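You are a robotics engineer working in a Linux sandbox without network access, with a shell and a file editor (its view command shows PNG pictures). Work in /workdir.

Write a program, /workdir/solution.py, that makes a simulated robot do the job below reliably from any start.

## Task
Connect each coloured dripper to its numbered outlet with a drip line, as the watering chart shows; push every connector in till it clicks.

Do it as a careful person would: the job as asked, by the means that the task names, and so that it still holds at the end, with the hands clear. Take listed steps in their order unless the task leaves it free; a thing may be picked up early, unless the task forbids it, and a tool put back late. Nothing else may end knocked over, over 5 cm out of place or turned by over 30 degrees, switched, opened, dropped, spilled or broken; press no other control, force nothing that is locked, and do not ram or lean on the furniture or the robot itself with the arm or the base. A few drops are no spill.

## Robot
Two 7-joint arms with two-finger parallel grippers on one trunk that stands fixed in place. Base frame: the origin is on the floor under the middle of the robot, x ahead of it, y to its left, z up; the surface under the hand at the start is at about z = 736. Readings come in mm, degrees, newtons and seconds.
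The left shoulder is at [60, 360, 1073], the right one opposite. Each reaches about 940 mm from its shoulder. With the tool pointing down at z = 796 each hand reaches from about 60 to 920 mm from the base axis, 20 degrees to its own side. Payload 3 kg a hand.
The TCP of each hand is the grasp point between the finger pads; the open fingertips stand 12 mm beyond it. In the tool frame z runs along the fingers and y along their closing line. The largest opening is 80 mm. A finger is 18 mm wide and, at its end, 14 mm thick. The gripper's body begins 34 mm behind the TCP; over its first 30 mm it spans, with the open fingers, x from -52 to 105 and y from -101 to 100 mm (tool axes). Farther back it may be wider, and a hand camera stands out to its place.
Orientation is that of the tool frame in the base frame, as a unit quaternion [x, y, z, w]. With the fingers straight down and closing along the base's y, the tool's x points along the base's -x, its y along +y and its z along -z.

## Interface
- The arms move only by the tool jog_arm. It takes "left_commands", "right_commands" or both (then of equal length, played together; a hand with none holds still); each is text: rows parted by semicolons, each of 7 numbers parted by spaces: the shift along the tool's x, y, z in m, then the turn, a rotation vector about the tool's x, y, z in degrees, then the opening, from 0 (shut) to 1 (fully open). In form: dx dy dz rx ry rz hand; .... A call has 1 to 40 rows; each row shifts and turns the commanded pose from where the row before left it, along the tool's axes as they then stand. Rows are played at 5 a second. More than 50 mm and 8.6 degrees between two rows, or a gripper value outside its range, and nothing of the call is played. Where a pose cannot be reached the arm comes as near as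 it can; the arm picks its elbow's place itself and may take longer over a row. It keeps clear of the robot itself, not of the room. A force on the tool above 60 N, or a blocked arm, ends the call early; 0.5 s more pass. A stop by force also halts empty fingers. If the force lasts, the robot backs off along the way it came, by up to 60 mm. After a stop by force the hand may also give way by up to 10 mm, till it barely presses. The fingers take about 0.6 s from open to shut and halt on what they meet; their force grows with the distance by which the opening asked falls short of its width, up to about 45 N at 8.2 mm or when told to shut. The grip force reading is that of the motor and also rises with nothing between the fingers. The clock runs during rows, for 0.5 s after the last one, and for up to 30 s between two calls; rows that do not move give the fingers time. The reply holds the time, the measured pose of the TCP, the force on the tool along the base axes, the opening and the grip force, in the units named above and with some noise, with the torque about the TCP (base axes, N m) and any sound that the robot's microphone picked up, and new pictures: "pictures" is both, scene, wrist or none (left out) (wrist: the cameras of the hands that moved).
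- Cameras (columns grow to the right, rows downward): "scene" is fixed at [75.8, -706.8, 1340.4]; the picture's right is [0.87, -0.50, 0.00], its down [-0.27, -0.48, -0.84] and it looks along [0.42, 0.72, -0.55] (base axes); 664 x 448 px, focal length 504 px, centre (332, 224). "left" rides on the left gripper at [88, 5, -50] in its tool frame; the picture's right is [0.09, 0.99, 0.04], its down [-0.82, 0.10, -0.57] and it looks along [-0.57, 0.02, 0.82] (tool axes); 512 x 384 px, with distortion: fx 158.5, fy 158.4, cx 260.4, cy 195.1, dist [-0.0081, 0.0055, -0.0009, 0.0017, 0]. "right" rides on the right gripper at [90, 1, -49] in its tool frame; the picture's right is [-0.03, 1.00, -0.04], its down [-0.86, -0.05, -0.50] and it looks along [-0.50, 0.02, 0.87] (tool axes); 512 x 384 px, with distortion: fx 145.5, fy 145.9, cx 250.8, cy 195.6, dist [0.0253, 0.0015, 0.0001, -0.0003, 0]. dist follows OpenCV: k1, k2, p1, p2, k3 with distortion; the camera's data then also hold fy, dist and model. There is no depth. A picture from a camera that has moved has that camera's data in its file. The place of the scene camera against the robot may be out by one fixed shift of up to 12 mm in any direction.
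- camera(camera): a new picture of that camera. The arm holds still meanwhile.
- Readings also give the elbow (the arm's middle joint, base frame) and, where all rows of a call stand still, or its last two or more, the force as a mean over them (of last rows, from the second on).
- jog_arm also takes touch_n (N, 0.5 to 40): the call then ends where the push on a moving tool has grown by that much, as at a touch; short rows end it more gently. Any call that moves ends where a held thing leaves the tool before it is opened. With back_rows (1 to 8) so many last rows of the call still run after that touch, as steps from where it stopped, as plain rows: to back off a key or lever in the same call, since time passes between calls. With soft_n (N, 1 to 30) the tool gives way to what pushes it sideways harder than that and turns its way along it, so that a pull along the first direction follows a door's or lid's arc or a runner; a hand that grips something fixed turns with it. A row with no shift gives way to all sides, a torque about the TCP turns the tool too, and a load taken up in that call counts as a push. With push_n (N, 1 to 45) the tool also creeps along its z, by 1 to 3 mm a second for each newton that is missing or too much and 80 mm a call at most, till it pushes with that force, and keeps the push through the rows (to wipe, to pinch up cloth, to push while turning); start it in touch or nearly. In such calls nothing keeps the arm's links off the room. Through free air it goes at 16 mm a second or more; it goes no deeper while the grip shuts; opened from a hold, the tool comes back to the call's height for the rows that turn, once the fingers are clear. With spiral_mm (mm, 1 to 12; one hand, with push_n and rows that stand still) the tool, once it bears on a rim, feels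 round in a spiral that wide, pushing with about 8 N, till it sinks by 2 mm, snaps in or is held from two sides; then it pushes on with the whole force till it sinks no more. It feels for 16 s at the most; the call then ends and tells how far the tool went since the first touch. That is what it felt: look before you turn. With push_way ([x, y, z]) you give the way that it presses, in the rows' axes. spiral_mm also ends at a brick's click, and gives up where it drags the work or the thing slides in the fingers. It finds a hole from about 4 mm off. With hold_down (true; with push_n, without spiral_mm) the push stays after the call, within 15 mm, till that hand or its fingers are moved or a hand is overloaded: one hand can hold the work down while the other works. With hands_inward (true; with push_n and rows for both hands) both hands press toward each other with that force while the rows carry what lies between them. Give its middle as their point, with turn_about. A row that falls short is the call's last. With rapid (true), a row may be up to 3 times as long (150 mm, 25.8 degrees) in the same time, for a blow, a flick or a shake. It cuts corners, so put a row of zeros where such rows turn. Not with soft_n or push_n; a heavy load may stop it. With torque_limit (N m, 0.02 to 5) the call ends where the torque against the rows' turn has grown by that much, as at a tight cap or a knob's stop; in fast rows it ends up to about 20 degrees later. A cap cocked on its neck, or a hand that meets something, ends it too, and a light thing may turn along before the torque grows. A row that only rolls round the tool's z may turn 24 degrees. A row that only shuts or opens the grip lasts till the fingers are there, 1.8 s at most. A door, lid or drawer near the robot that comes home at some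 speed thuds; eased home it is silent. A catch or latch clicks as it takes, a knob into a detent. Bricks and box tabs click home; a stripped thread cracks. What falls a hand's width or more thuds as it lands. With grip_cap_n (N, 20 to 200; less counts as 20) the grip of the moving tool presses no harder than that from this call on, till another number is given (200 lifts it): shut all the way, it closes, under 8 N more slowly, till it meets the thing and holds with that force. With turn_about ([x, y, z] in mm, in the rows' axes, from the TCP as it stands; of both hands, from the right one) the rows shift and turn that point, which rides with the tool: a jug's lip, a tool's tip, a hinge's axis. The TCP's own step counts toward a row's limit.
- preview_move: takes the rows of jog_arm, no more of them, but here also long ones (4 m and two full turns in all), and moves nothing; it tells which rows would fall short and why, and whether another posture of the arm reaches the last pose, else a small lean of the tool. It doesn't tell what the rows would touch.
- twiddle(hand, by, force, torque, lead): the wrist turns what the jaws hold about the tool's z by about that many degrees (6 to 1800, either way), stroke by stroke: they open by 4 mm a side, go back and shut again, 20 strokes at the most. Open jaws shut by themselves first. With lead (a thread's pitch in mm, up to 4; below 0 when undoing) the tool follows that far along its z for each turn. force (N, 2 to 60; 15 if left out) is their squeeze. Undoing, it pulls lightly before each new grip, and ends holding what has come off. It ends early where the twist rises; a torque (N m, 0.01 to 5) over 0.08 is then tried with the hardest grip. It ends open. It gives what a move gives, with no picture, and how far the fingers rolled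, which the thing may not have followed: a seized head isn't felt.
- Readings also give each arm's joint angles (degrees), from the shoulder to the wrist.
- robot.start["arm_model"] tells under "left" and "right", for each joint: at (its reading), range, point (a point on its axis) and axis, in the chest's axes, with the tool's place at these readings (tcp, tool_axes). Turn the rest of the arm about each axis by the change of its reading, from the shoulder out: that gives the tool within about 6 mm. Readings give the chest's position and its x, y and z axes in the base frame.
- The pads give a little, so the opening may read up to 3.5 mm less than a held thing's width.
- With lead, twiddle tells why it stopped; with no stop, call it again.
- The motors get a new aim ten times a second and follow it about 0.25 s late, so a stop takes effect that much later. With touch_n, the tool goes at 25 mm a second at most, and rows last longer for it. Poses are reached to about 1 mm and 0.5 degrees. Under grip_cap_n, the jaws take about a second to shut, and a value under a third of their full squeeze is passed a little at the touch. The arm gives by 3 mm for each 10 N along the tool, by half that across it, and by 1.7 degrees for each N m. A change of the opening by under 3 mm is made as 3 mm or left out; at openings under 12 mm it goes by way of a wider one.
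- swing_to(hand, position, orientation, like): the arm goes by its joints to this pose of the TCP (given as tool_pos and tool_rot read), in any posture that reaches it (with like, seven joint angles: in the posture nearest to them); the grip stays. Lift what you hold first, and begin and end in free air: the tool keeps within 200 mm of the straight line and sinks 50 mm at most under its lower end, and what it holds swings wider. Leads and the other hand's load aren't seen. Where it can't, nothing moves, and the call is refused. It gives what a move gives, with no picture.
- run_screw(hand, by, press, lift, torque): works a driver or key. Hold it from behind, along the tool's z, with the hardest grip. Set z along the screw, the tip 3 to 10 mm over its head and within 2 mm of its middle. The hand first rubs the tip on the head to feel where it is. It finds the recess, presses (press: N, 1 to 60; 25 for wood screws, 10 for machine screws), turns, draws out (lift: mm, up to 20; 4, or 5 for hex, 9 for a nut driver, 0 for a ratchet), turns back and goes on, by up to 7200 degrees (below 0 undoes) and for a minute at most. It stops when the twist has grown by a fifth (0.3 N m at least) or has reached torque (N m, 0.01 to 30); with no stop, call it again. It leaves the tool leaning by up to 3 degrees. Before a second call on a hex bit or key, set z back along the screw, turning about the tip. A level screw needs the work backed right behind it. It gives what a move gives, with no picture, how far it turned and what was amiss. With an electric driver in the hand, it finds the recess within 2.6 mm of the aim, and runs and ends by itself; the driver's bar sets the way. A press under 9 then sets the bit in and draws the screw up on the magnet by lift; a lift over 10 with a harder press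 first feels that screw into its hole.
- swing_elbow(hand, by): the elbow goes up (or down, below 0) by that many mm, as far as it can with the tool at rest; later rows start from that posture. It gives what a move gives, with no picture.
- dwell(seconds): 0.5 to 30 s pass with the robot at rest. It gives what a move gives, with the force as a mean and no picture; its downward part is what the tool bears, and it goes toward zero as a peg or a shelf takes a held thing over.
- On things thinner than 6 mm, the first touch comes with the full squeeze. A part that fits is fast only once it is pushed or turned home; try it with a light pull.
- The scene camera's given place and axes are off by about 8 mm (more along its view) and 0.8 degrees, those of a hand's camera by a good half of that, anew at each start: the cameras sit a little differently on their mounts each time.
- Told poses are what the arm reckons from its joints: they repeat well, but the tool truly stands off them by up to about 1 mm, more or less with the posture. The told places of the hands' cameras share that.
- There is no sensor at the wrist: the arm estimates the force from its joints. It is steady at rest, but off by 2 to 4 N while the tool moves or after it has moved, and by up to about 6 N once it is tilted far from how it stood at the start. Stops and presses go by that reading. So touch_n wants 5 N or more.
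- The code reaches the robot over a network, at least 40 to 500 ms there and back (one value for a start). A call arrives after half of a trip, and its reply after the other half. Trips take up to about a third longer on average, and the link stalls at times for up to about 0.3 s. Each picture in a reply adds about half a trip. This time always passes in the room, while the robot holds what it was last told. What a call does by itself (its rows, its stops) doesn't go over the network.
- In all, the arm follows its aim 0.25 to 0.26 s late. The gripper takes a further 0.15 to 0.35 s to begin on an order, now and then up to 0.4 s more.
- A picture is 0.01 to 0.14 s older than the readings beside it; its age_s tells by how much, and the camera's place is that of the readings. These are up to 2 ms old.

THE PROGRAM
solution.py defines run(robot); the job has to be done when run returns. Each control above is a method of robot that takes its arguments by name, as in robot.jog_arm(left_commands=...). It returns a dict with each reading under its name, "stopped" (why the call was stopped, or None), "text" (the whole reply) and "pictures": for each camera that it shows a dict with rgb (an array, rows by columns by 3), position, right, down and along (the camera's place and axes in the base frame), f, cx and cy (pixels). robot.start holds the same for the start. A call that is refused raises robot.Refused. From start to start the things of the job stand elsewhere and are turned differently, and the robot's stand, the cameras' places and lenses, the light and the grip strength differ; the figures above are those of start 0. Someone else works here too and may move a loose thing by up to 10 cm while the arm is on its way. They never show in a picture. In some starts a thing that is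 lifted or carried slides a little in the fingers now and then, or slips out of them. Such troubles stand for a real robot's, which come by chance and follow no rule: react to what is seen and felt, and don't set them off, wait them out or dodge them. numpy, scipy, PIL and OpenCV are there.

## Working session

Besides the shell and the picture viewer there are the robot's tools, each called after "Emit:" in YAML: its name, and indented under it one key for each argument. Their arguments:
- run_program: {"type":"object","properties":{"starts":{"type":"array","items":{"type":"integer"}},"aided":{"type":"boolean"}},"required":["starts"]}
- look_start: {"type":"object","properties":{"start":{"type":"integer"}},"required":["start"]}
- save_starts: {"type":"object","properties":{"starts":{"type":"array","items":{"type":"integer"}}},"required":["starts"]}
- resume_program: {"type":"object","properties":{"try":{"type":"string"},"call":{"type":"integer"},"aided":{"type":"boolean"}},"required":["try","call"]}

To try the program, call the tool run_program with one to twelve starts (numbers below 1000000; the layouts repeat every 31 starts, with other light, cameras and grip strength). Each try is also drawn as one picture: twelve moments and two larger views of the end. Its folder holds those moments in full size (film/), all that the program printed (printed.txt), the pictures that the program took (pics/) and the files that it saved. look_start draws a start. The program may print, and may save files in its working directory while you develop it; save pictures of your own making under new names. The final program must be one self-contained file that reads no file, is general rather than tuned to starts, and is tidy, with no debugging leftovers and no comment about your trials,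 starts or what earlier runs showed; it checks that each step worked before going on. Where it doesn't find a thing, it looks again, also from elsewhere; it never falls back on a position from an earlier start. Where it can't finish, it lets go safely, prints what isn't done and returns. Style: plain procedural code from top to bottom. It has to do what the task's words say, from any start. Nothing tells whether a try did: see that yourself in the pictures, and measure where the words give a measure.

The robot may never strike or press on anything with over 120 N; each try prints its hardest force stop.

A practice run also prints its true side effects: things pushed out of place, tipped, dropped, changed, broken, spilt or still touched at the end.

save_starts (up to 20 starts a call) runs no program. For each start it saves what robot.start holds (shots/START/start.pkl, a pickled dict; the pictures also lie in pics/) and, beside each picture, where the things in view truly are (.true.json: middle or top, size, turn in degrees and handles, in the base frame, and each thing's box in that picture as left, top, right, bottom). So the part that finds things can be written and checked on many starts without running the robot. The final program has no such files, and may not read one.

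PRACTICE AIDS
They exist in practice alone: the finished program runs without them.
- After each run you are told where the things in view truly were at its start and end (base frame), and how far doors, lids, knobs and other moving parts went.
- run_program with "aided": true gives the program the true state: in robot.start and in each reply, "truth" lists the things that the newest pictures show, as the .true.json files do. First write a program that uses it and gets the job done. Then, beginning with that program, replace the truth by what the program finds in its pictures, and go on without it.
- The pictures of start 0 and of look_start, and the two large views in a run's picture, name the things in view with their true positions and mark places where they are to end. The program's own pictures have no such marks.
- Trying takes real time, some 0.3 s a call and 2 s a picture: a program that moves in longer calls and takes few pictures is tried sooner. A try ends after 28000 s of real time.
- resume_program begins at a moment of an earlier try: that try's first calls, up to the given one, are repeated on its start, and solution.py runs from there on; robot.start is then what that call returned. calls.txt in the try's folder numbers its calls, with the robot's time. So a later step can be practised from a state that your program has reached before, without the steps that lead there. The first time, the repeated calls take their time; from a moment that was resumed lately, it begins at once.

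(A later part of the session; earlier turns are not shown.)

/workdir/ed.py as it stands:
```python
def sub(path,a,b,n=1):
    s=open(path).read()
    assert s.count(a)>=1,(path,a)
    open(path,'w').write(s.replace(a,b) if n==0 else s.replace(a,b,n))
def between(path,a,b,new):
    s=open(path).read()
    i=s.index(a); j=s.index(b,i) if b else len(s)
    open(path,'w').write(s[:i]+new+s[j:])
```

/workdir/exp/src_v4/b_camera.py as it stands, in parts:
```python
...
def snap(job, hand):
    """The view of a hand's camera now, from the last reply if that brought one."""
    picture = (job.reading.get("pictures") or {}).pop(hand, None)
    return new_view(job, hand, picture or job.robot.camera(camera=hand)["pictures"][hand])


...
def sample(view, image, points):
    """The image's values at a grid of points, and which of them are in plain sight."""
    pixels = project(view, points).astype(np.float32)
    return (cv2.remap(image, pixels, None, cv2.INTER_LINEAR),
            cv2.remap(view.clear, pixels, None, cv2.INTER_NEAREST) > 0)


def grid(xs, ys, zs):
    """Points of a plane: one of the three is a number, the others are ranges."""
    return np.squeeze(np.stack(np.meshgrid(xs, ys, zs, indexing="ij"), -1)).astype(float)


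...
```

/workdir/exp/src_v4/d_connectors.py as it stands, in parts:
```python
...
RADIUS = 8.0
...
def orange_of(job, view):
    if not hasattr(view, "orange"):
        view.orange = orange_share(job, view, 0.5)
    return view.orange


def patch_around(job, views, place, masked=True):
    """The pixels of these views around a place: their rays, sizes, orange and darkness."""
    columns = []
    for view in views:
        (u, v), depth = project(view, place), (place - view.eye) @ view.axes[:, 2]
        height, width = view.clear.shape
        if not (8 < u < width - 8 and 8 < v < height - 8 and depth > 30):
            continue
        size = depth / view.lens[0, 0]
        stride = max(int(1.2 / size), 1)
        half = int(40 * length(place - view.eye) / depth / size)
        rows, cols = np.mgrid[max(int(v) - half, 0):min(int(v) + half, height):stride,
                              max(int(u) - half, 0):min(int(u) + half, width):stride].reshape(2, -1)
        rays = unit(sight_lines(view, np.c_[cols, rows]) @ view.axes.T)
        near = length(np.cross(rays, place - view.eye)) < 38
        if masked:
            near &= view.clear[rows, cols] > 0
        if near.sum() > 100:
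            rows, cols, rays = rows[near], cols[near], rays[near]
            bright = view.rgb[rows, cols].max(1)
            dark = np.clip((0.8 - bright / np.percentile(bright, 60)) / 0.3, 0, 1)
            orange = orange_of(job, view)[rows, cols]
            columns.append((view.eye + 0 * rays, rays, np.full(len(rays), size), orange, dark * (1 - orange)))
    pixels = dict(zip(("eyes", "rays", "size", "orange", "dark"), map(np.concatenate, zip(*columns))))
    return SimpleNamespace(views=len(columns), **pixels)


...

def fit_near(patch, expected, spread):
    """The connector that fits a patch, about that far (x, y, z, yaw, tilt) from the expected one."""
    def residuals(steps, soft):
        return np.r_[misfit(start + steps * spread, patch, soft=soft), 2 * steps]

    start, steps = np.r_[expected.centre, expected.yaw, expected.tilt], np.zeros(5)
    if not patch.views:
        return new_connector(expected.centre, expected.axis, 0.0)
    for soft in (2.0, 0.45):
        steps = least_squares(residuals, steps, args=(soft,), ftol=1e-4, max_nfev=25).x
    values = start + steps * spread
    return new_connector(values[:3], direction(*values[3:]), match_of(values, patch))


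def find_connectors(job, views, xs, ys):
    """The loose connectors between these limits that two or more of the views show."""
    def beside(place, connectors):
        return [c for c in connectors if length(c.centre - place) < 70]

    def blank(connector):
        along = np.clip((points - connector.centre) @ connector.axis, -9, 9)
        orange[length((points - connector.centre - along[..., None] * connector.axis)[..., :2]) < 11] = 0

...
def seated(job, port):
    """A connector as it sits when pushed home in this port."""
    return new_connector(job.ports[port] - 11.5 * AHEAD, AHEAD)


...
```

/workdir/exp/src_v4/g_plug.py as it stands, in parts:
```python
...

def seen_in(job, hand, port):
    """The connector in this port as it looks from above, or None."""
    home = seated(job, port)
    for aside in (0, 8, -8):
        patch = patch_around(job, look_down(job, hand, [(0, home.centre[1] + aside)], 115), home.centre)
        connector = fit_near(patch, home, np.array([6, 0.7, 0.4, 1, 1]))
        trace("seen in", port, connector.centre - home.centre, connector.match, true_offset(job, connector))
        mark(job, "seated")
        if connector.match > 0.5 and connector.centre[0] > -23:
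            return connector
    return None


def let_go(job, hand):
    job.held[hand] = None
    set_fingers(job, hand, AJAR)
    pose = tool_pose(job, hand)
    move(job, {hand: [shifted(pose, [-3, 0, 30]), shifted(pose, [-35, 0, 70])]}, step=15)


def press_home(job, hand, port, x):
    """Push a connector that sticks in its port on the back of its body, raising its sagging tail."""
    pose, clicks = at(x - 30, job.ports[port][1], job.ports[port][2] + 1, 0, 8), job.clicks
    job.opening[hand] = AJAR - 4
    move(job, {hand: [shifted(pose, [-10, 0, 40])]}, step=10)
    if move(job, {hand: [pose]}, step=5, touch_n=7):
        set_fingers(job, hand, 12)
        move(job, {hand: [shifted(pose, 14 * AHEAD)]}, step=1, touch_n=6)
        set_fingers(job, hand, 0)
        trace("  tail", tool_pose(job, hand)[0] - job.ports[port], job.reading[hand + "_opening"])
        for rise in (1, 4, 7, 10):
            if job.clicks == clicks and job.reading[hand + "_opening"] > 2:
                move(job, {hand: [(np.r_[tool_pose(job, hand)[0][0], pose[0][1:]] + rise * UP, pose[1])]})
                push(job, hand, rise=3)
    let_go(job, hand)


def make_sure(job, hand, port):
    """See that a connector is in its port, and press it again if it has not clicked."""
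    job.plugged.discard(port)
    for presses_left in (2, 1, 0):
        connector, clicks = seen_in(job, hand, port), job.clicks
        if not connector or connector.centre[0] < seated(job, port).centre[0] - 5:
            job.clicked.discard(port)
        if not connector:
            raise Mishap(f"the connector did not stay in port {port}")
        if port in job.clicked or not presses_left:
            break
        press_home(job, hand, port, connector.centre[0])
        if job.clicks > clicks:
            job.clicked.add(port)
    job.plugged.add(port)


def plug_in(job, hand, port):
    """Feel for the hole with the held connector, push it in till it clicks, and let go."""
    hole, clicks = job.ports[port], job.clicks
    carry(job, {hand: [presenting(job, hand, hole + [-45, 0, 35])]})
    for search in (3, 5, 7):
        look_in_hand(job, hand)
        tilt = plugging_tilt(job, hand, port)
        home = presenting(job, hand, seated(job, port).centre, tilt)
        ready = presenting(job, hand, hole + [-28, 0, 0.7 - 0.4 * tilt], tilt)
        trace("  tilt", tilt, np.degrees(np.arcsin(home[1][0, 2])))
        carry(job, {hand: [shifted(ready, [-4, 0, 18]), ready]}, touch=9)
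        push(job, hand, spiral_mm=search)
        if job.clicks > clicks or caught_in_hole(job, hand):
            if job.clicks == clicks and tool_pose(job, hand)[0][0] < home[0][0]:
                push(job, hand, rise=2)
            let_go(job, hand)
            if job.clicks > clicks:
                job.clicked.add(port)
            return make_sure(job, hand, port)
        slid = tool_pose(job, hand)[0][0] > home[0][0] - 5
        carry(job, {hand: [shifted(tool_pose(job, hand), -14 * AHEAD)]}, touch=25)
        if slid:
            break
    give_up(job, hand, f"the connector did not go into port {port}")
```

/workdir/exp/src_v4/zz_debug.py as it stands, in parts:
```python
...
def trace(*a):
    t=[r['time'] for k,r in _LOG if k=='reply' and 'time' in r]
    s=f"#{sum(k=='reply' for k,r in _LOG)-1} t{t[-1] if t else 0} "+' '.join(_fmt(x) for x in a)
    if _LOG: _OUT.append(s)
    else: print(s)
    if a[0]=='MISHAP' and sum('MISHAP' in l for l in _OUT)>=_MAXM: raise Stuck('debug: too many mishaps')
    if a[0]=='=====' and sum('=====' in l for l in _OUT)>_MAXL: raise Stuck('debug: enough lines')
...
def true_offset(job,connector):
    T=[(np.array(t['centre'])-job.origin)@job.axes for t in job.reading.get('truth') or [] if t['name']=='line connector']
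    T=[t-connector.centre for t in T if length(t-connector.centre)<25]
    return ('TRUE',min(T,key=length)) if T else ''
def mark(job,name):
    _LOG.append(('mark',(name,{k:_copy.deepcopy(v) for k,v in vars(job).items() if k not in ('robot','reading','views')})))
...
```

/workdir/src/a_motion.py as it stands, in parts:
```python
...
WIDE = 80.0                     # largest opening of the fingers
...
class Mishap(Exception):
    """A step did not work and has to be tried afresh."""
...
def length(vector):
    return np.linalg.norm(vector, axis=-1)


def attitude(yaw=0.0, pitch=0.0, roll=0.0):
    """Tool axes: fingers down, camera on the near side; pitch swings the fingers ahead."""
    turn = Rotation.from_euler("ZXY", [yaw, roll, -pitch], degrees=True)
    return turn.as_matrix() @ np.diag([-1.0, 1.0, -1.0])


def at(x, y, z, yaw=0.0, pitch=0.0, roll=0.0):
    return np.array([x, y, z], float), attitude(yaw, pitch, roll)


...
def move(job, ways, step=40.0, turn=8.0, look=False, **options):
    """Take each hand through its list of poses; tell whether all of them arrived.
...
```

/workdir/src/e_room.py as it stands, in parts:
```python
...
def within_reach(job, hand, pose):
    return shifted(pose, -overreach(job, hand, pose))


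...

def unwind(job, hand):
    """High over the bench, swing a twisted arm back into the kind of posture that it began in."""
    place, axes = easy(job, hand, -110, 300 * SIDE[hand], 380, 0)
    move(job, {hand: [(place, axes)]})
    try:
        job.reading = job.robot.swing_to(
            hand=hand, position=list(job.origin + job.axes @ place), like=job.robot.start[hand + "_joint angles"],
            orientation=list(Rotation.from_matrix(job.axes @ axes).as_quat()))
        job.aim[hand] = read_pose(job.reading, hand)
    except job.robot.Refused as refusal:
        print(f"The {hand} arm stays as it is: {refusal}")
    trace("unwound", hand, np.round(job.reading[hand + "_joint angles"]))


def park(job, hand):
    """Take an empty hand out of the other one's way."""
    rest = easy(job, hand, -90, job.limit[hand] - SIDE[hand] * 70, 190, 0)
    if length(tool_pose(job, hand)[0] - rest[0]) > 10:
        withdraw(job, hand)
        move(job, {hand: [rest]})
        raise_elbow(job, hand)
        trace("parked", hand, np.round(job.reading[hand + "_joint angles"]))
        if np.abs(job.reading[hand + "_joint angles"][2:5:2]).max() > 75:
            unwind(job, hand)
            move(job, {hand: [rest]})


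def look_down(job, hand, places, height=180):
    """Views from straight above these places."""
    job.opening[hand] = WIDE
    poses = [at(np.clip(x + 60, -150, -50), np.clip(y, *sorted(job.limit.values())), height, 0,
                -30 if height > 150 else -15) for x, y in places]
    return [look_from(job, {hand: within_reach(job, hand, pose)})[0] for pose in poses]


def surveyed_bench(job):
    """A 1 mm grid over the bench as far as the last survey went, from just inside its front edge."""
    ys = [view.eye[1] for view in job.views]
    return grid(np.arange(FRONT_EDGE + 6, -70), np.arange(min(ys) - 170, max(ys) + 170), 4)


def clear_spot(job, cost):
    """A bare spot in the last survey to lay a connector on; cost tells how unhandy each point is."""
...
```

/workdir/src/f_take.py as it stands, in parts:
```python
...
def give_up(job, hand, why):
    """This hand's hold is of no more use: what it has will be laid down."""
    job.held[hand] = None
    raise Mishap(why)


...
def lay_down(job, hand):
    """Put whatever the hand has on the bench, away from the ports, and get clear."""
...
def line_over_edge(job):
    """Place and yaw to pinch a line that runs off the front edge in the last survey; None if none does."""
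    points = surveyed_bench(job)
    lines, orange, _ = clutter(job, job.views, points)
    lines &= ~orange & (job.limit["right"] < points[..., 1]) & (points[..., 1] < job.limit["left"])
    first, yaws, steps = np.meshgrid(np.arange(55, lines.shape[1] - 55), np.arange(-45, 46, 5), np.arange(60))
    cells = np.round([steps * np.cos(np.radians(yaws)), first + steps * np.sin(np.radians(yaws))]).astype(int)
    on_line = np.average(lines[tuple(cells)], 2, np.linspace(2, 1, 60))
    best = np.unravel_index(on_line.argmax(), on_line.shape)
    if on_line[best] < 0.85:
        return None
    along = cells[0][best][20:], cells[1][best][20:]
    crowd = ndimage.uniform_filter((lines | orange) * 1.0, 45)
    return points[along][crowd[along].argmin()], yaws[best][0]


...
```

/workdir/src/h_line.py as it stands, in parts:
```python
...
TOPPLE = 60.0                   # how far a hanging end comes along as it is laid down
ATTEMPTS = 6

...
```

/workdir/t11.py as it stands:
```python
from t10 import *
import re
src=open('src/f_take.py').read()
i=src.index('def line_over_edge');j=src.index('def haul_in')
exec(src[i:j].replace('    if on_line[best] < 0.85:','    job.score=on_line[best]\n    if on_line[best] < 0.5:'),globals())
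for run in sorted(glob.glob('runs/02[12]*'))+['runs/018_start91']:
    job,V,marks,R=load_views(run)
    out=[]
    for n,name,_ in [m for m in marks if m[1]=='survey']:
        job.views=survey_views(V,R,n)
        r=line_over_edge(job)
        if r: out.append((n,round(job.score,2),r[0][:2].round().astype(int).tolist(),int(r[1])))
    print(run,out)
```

View /workdir/v/b.png

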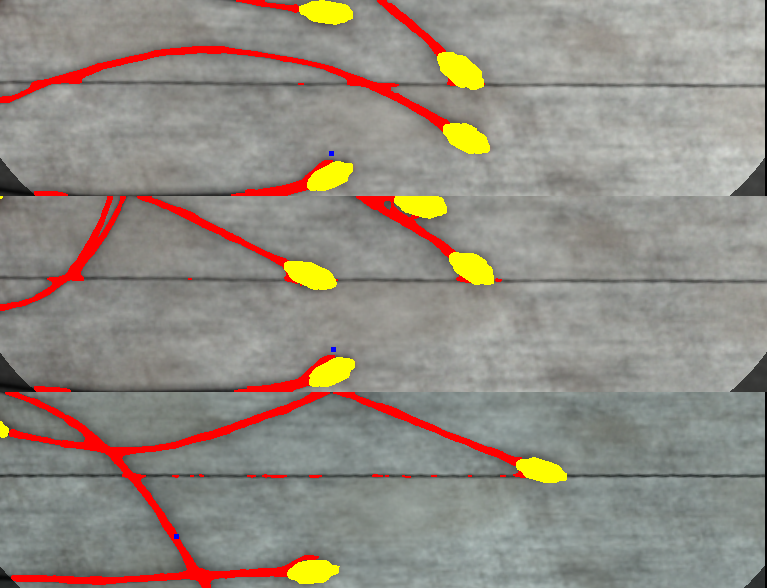

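```bash
cd /workdir && python3 - <<'E'
from ed import sub,between
sub('src/f_take.py','''    lines &= ~orange & (job.limit["right"] < points[..., 1]) & (points[..., 1] < job.limit["left"])
''','''    lines &= ~ndimage.maximum_filter(orange, 13)
    lines &= (job.limit["right"] < points[..., 1]) & (points[..., 1] < job.limit["left"])
''')
between('src/d_connectors.py','def fit_near(','def find_connectors(','')
sub('src/d_connectors.py','def patch_around(job, views, place, masked=True):','def patch_around(job, views, place):')
sub('src/d_connectors.py','''        near = length(np.cross(rays, place - view.eye)) < 38
        if masked:
            near &= view.clear[rows, cols] > 0
''','''        near = (length(np.cross(rays, place - view.eye)) < 38) & (view.clear[rows, cols] > 0)
''')
between('src/g_plug.py','def seen_in(job','def let_go(','''def gap_at(job, hand, port):
    """How far the body of the connector in this port stands off its face; None if the port is empty."""
    x, y, z = job.ports[port]
    gaps = np.arange(-3, 24, 0.25)
    for aside in (0, 8, -8):
        view, = look_down(job, hand, [(x, y + aside)], 115)
        orange, _ = sample(view, orange_of(job, view), grid(x - gaps, y + np.arange(-2, 3), z + RADIUS))
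        body = ndimage.binary_opening(orange.mean(1) > 0.5, np.ones(48))
        trace("seen in", port, gaps[body][:1], true_offset(job, seated(job, port)))
        mark(job, "seated")
        if body.any():
            return gaps[body][0]
    return None


''')
between('src/g_plug.py','def make_sure(','def plug_in(','''def make_sure(job, hand, port):
    """See that a connector is in its port, and press it again if it has not clicked."""
    job.plugged.discard(port)
    for presses_left in (2, 1, 0):
        gap, clicks = gap_at(job, hand, port), job.clicks
        if gap is None or gap > 5:
            job.clicked.discard(port)
        if gap is None:
            raise Mishap(f"port {port} is empty")
        if port in job.clicked or not presses_left:
            break
        press_home(job, hand, port, gap)
        if job.clicks > clicks:
            job.clicked.add(port)
    job.plugged.add(port)


''')
sub('src/g_plug.py','''def press_home(job, hand, port, x):''','''def press_home(job, hand, port, gap):''')
sub('src/g_plug.py','''    pose, clicks = at(x - 30, job.ports[port][1], job.ports[port][2] + 1, 0, 8), job.clicks''',
'''    pose, clicks = (seated(job, port).centre + [-30 - gap, 0, 1], attitude(0, 8)), job.clicks''')
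sub('src/g_plug.py','def plug_in(job, hand, port):','def insert(job, hand, port):')
sub('src/g_plug.py','''            return make_sure(job, hand, port)
''','''            return
''')
sub('src/g_plug.py','''    give_up(job, hand, f"the connector did not go into port {port}")
''','''    give_up(job, hand, "the connector did not go in")


def plug_in(job, hand, port):
    """Insert the held connector, or else lay it down; then look what the port holds."""
    try:
        insert(job, hand, port)
    except Mishap as mishap:
        print(f"port {port}: {mishap}")
        trace("INSERT FAILED", port, mishap)
        lay_down(job, hand)
    make_sure(job, hand, port)
''')
between('src/e_room.py','def look_down(','def surveyed_bench(','''def look_down(job, hand, places, height=180):
    """Views from straight above these places."""
    job.opening[hand] = WIDE
    views = []
    for x, y in places:
        pose = within_reach(job, hand, at(np.clip(x + 60, -150, -50), np.clip(y, *sorted(job.limit.values())),
                                          height, 0, -30 if height > 150 else -15))
        if not move(job, {hand: [pose]}, look=True) and wound_up(job, hand):
            unwind(job, hand)
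            move(job, {hand: [pose]}, look=True)
        views.append(snap(job, hand))
    return views


''')
sub('src/e_room.py','''        if np.abs(job.reading[hand + "_joint angles"][2:5:2]).max() > 75:
''','''        if wound_up(job, hand):
''')
sub('src/e_room.py','''def unwind(job, hand):''','''def wound_up(job, hand):
    """Tell whether the upper arm or the forearm has rolled far toward the end of its range."""
    _, _, upper_arm, _, forearm, _, _ = job.reading[hand + "_joint angles"]
    return max(abs(upper_arm), abs(forearm)) > 75


def unwind(job, hand):''')
sub('src/h_line.py','ATTEMPTS = 6','ATTEMPTS = 8')
E
./build.sh; python3 t11.py | sed 's/np.float64//g' | cut -c1-160 | grep -v '\[\]'
```

```text
runs/021_start38 [(39, (0.58), [-224, -8], -45), (44, (0.65), [-224, -3], -45)]
runs/022_start122 [(32, (1.0), [-215, 19], 30), (45, (1.0), [-213, 19], 25), (58, (1.0), [-216, 18], 30), (63, (1.0), [-216, 18], 30), (92, (1.0), [-215, 20], 3
runs/022_start31 [(32, (0.53), [-224, 42], -45), (37, (0.53), [-224, 42], -45)]
runs/022_start75 [(32, (0.55), [-224, -7], 45), (45, (0.55), [-224, -7], 45), (58, (0.55), [-224, -7], 45), (63, (0.55), [-224, -7], 45)]
runs/018_start91 [(31, (1.0), [-219, 27], 30), (44, (1.0), [-215, 29], 30), (57, (1.0), [-215, 30], 30), (62, (1.0), [-215, 31], 30), (88, (1.0), [-218, 32], 30
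```

Emit:
run_program:
  starts: [122,91,51,82]
  aided: true

```text
start 122: the program ran to its end; ended at 1661 s after 685 calls; force stops 0; side effects: none; picture: runs/024_start122/film.png
truly, at the start (base frame, mm): drip line middle [372.0, 133.0, 747.0]; line connector middle [456.0, 388.0, 752.0], turned -26.0 degrees; line connector middle [323.0, -133.0, 752.0], turned 172.0 degrees; drip line middle [508.0, -141.0, 748.0]; line connector middle [583.0, 113.0, 753.0], turned -7.0 degrees; line connector middle [376.0, -375.0, 753.0], turned 151.0 degrees; drip line middle [596.0, 144.0, 747.0]; line connector middle [629.0, 412.0, 753.0], turned -5.0 degrees; line connector middle [555.0, -124.0, 752.0], turned 169.0 degrees; drip line middle [492.0, -101.0, 748.0]; line connector middle [529.0, 159.0, 752.0], turned -28.0 degrees; line connector middle [504.0, -370.0, 752.0], turned -179.0 degrees; drip line middle [485.0, 92.0, 750.0]; line connector middle [612.0, 314.0, 753.0], turned 171.0 degrees; line connector middle [275.0, -46.0, 721.0], turned -76.0 degrees; potted aster middle [645.0, -264.0, 847.0], turned -106.0 degrees
truly, at the end (base frame, mm): drip line middle [463.0, 1.0, 762.0]; line connector middle [616.0, 117.0, 784.0], turned -100.0 degrees; line connector middle [563.0, -142.0, 784.0], turned -105.0 degrees; drip line middle [509.0, 162.0, 759.0]; line connector middle [655.0, 313.0, 784.0], turned -99.0 degrees; line connector middle [587.0, -25.0, 784.0], turned -105.0 degrees; drip line middle [426.0, -188.0, 763.0]; line connector middle [522.0, -343.0, 785.0], turned 82.0 degrees; line connector middle [578.0, -64.0, 785.0], turned 80.0 degrees; drip line middle [442.0, -96.0, 761.0]; line connector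 middle [542.0, -246.0, 784.0], turned 70.0 degrees; line connector middle [594.0, 15.0, 784.0], turned -107.0 degrees; drip line middle [488.0, 67.0, 759.0]; line connector middle [635.0, 215.0, 784.0], turned -97.0 degrees; line connector middle [570.0, -103.0, 784.0], turned 86.0 degrees; potted aster middle [767.0, 296.0, 832.0], turned -170.0 degrees
green: the fingers did not get down beside the connector
green: the fingers did not get down beside the connector
green: the fingers did not get down beside the connector
All five drippers are connected.

start 91: the program ran to its end; ended at 1425 s after 592 calls; force stops 0; side effects: none; picture: runs/024_start91/film.png
truly, at the start (base frame, mm): drip line middle [373.0, 133.0, 747.0]; line connector middle [458.0, 387.0, 752.0], turned -27.0 degrees; line connector middle [331.0, -133.0, 752.0], turned 178.0 degrees; drip line middle [509.0, -142.0, 748.0]; line connector middle [599.0, 110.0, 753.0], turned -176.0 degrees; line connector middle [384.0, -379.0, 752.0], turned -24.0 degrees; drip line middle [596.0, 144.0, 747.0]; line connector middle [629.0, 412.0, 752.0], turned -5.0 degrees; line connector middle [555.0, -124.0, 752.0], turned 170.0 degrees; drip line middle [490.0, -100.0, 748.0]; line connector middle [531.0, 159.0, 752.0], turned -31.0 degrees; line connector middle [479.0, -367.0, 752.0], turned 172.0 degrees; drip line middle [481.0, 96.0, 749.0]; line connector middle [612.0, 315.0, 753.0], turned 170.0 degrees; line connector middle [273.0, -36.0, 710.0], turned -79.0 degrees; potted aster middle [753.0, 191.0, 832.0], turned -149.0 degrees
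truly, at the end (base frame, mm): drip line middle [462.0, 5.0, 761.0]; line connector middle [616.0, 117.0, 784.0], turned -101.0 degrees; line connector middle [563.0, -143.0, 785.0], turned -102.0 degrees; drip line middle [442.0, -95.0, 761.0]; line connector middle [542.0, -246.0, 784.0], turned 79.0 degrees; line connector middle [594.0, 14.0, 784.0], turned 78.0 degrees; drip line middle [487.0, 74.0, 761.0]; line connector middle [636.0, 215.0, 785.0], turned -101.0 degrees; line connector middle [571.0, -103.0, 785.0], turned -103.0 degrees; drip line middle [427.0, -183.0, 762.0]; line connector middle [522.0, -343.0, 785.0], turned -102.0 degrees; line connector middle [578.0, -64.0, 785.0], turned -100.0 degrees; drip line middle [509.0, 160.0, 760.0]; line connector middle [587.0, -25.0, 784.0], turned -104.0 degrees; potted aster middle [768.0, 296.0, 832.0], turned -170.0 degrees; baby pumpkin middle [322.0, -757.0, 763.0], turned -102.0 degrees
green: a connector is out of reach
All five drippers are connected.

start 51: the program ran to its end; ended at 1407 s after 609 calls; force stops 0; side effects: none; picture: runs/024_start51/film.png
truly, at the start (base frame, mm): drip line middle [286.0, 42.0, 739.0]; line connector middle [282.0, 305.0, 744.0], turned 26.0 degrees; line connector middle [283.0, -220.0, 744.0], turned -153.0 degrees; drip line middle [445.0, -209.0, 762.0]; line connector middle [594.0, -95.0, 791.0], turned 56.0 degrees; line connector middle [408.0, -453.0, 744.0], turned -5.0 degrees; drip line middle [445.0, 112.0, 739.0]; line connector middle [397.0, 378.0, 744.0], turned 8.0 degrees; line connector middle [472.0, -155.0, 744.0], turned 178.0 degrees; drip line middle [404.0, -114.0, 740.0]; line connector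 middle [341.0, 147.0, 744.0], turned 11.0 degrees; line connector middle [473.0, -374.0, 744.0], turned -165.0 degrees; drip line middle [461.0, 57.0, 742.0]; line connector middle [474.0, 325.0, 744.0], turned -2.0 degrees; line connector middle [389.0, -196.0, 745.0], turned 152.0 degrees; potted aster middle [596.0, 109.0, 833.0], turned -101.0 degrees
truly, at the end (base frame, mm): drip line middle [361.0, -215.0, 754.0]; line connector middle [488.0, -353.0, 776.0], turned -91.0 degrees; line connector middle [485.0, -68.0, 776.0], turned -89.0 degrees; drip line middle [373.0, 136.0, 751.0]; line connector middle [485.0, -28.0, 776.0], turned 91.0 degrees; drip line middle [365.0, 50.0, 752.0]; line connector middle [482.0, 217.0, 776.0], turned -87.0 degrees; line connector middle [485.0, -108.0, 776.0], turned 94.0 degrees; drip line middle [357.0, -25.0, 752.0]; line connector middle [483.0, 117.0, 776.0], turned -89.0 degrees; line connector middle [486.0, -148.0, 776.0], turned -91.0 degrees; drip line middle [359.0, -134.0, 753.0]; line connector middle [487.0, -253.0, 776.0], turned 91.0 degrees; line connector middle [484.0, 12.0, 776.0], turned 91.0 degrees; baby pumpkin middle [380.0, -799.0, 756.0], turned -89.0 degrees; potted aster middle [604.0, 324.0, 823.0], turned -132.0 degrees
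All five drippers are connected.

start 82: the program ran to its end; ended at 1656 s after 760 calls; force stops 1, the hardest at 64 N; side effects: none; picture: runs/024_start82/film.png
truly, at the start (base frame, mm): drip line middle [286.0, 42.0, 739.0]; line connector middle [286.0, -219.0, 744.0], turned -151.0 degrees; drip line middle [443.0, -207.0, 760.0]; line connector middle [589.0, -94.0, 797.0], turned 63.0 degrees; line connector middle [406.0, -453.0, 744.0], turned -5.0 degrees; drip line middle [445.0, 112.0, 739.0]; line connector middle [397.0, 378.0, 744.0], turned 8.0 degrees; line connector middle [472.0, -155.0, 744.0], turned 178.0 degrees; drip line middle [409.0, -115.0, 740.0]; line connector middle [339.0, 145.0, 744.0], turned 14.0 degrees; line connector middle [472.0, -377.0, 744.0], turned -166.0 degrees; drip line middle [460.0, 56.0, 742.0]; line connector middle [474.0, 324.0, 744.0], turned -2.0 degrees; line connector middle [387.0, -196.0, 745.0], turned 152.0 degrees; potted aster middle [600.0, -363.0, 823.0], turned -103.0 degrees; potted aster middle [603.0, -247.0, 838.0], turned -113.0 degrees
truly, at the end (base frame, mm): drip line middle [356.0, -18.0, 752.0]; line connector middle [483.0, 117.0, 776.0], turned -89.0 degrees; line connector middle [486.0, -148.0, 776.0], turned -87.0 degrees; drip line middle [332.0, -130.0, 746.0]; line connector middle [312.0, -380.0, 744.0], turned -2.0 degrees; line connector middle [484.0, 12.0, 776.0], turned 90.0 degrees; drip line middle [366.0, 53.0, 752.0]; line connector middle [482.0, 217.0, 776.0], turned -87.0 degrees; line connector middle [486.0, -108.0, 776.0], turned 96.0 degrees; drip line middle [383.0, -122.0, 739.0]; line connector middle [352.0, 142.0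, 744.0], turned 14.0 degrees; line connector middle [337.0, -375.0, 744.0], turned 41.0 degrees; drip line middle [370.0, 145.0, 751.0]; line connector middle [481.0, 317.0, 776.0], turned -89.0 degrees; line connector middle [485.0, -28.0, 776.0], turned -89.0 degrees; potted aster middle [600.0, -363.0, 823.0], turned -103.0 degrees
yellow: the fingers did not get down beside the connector
yellow: the fingers did not get down beside the connector
yellow: a connector is out of reach
white: the fingers did not get down beside the connector
white: a place on the bench is out of reach
white: a place on the bench is out of reach
Cannot go on: debug: too many mishaps
Not connected: green, white
```

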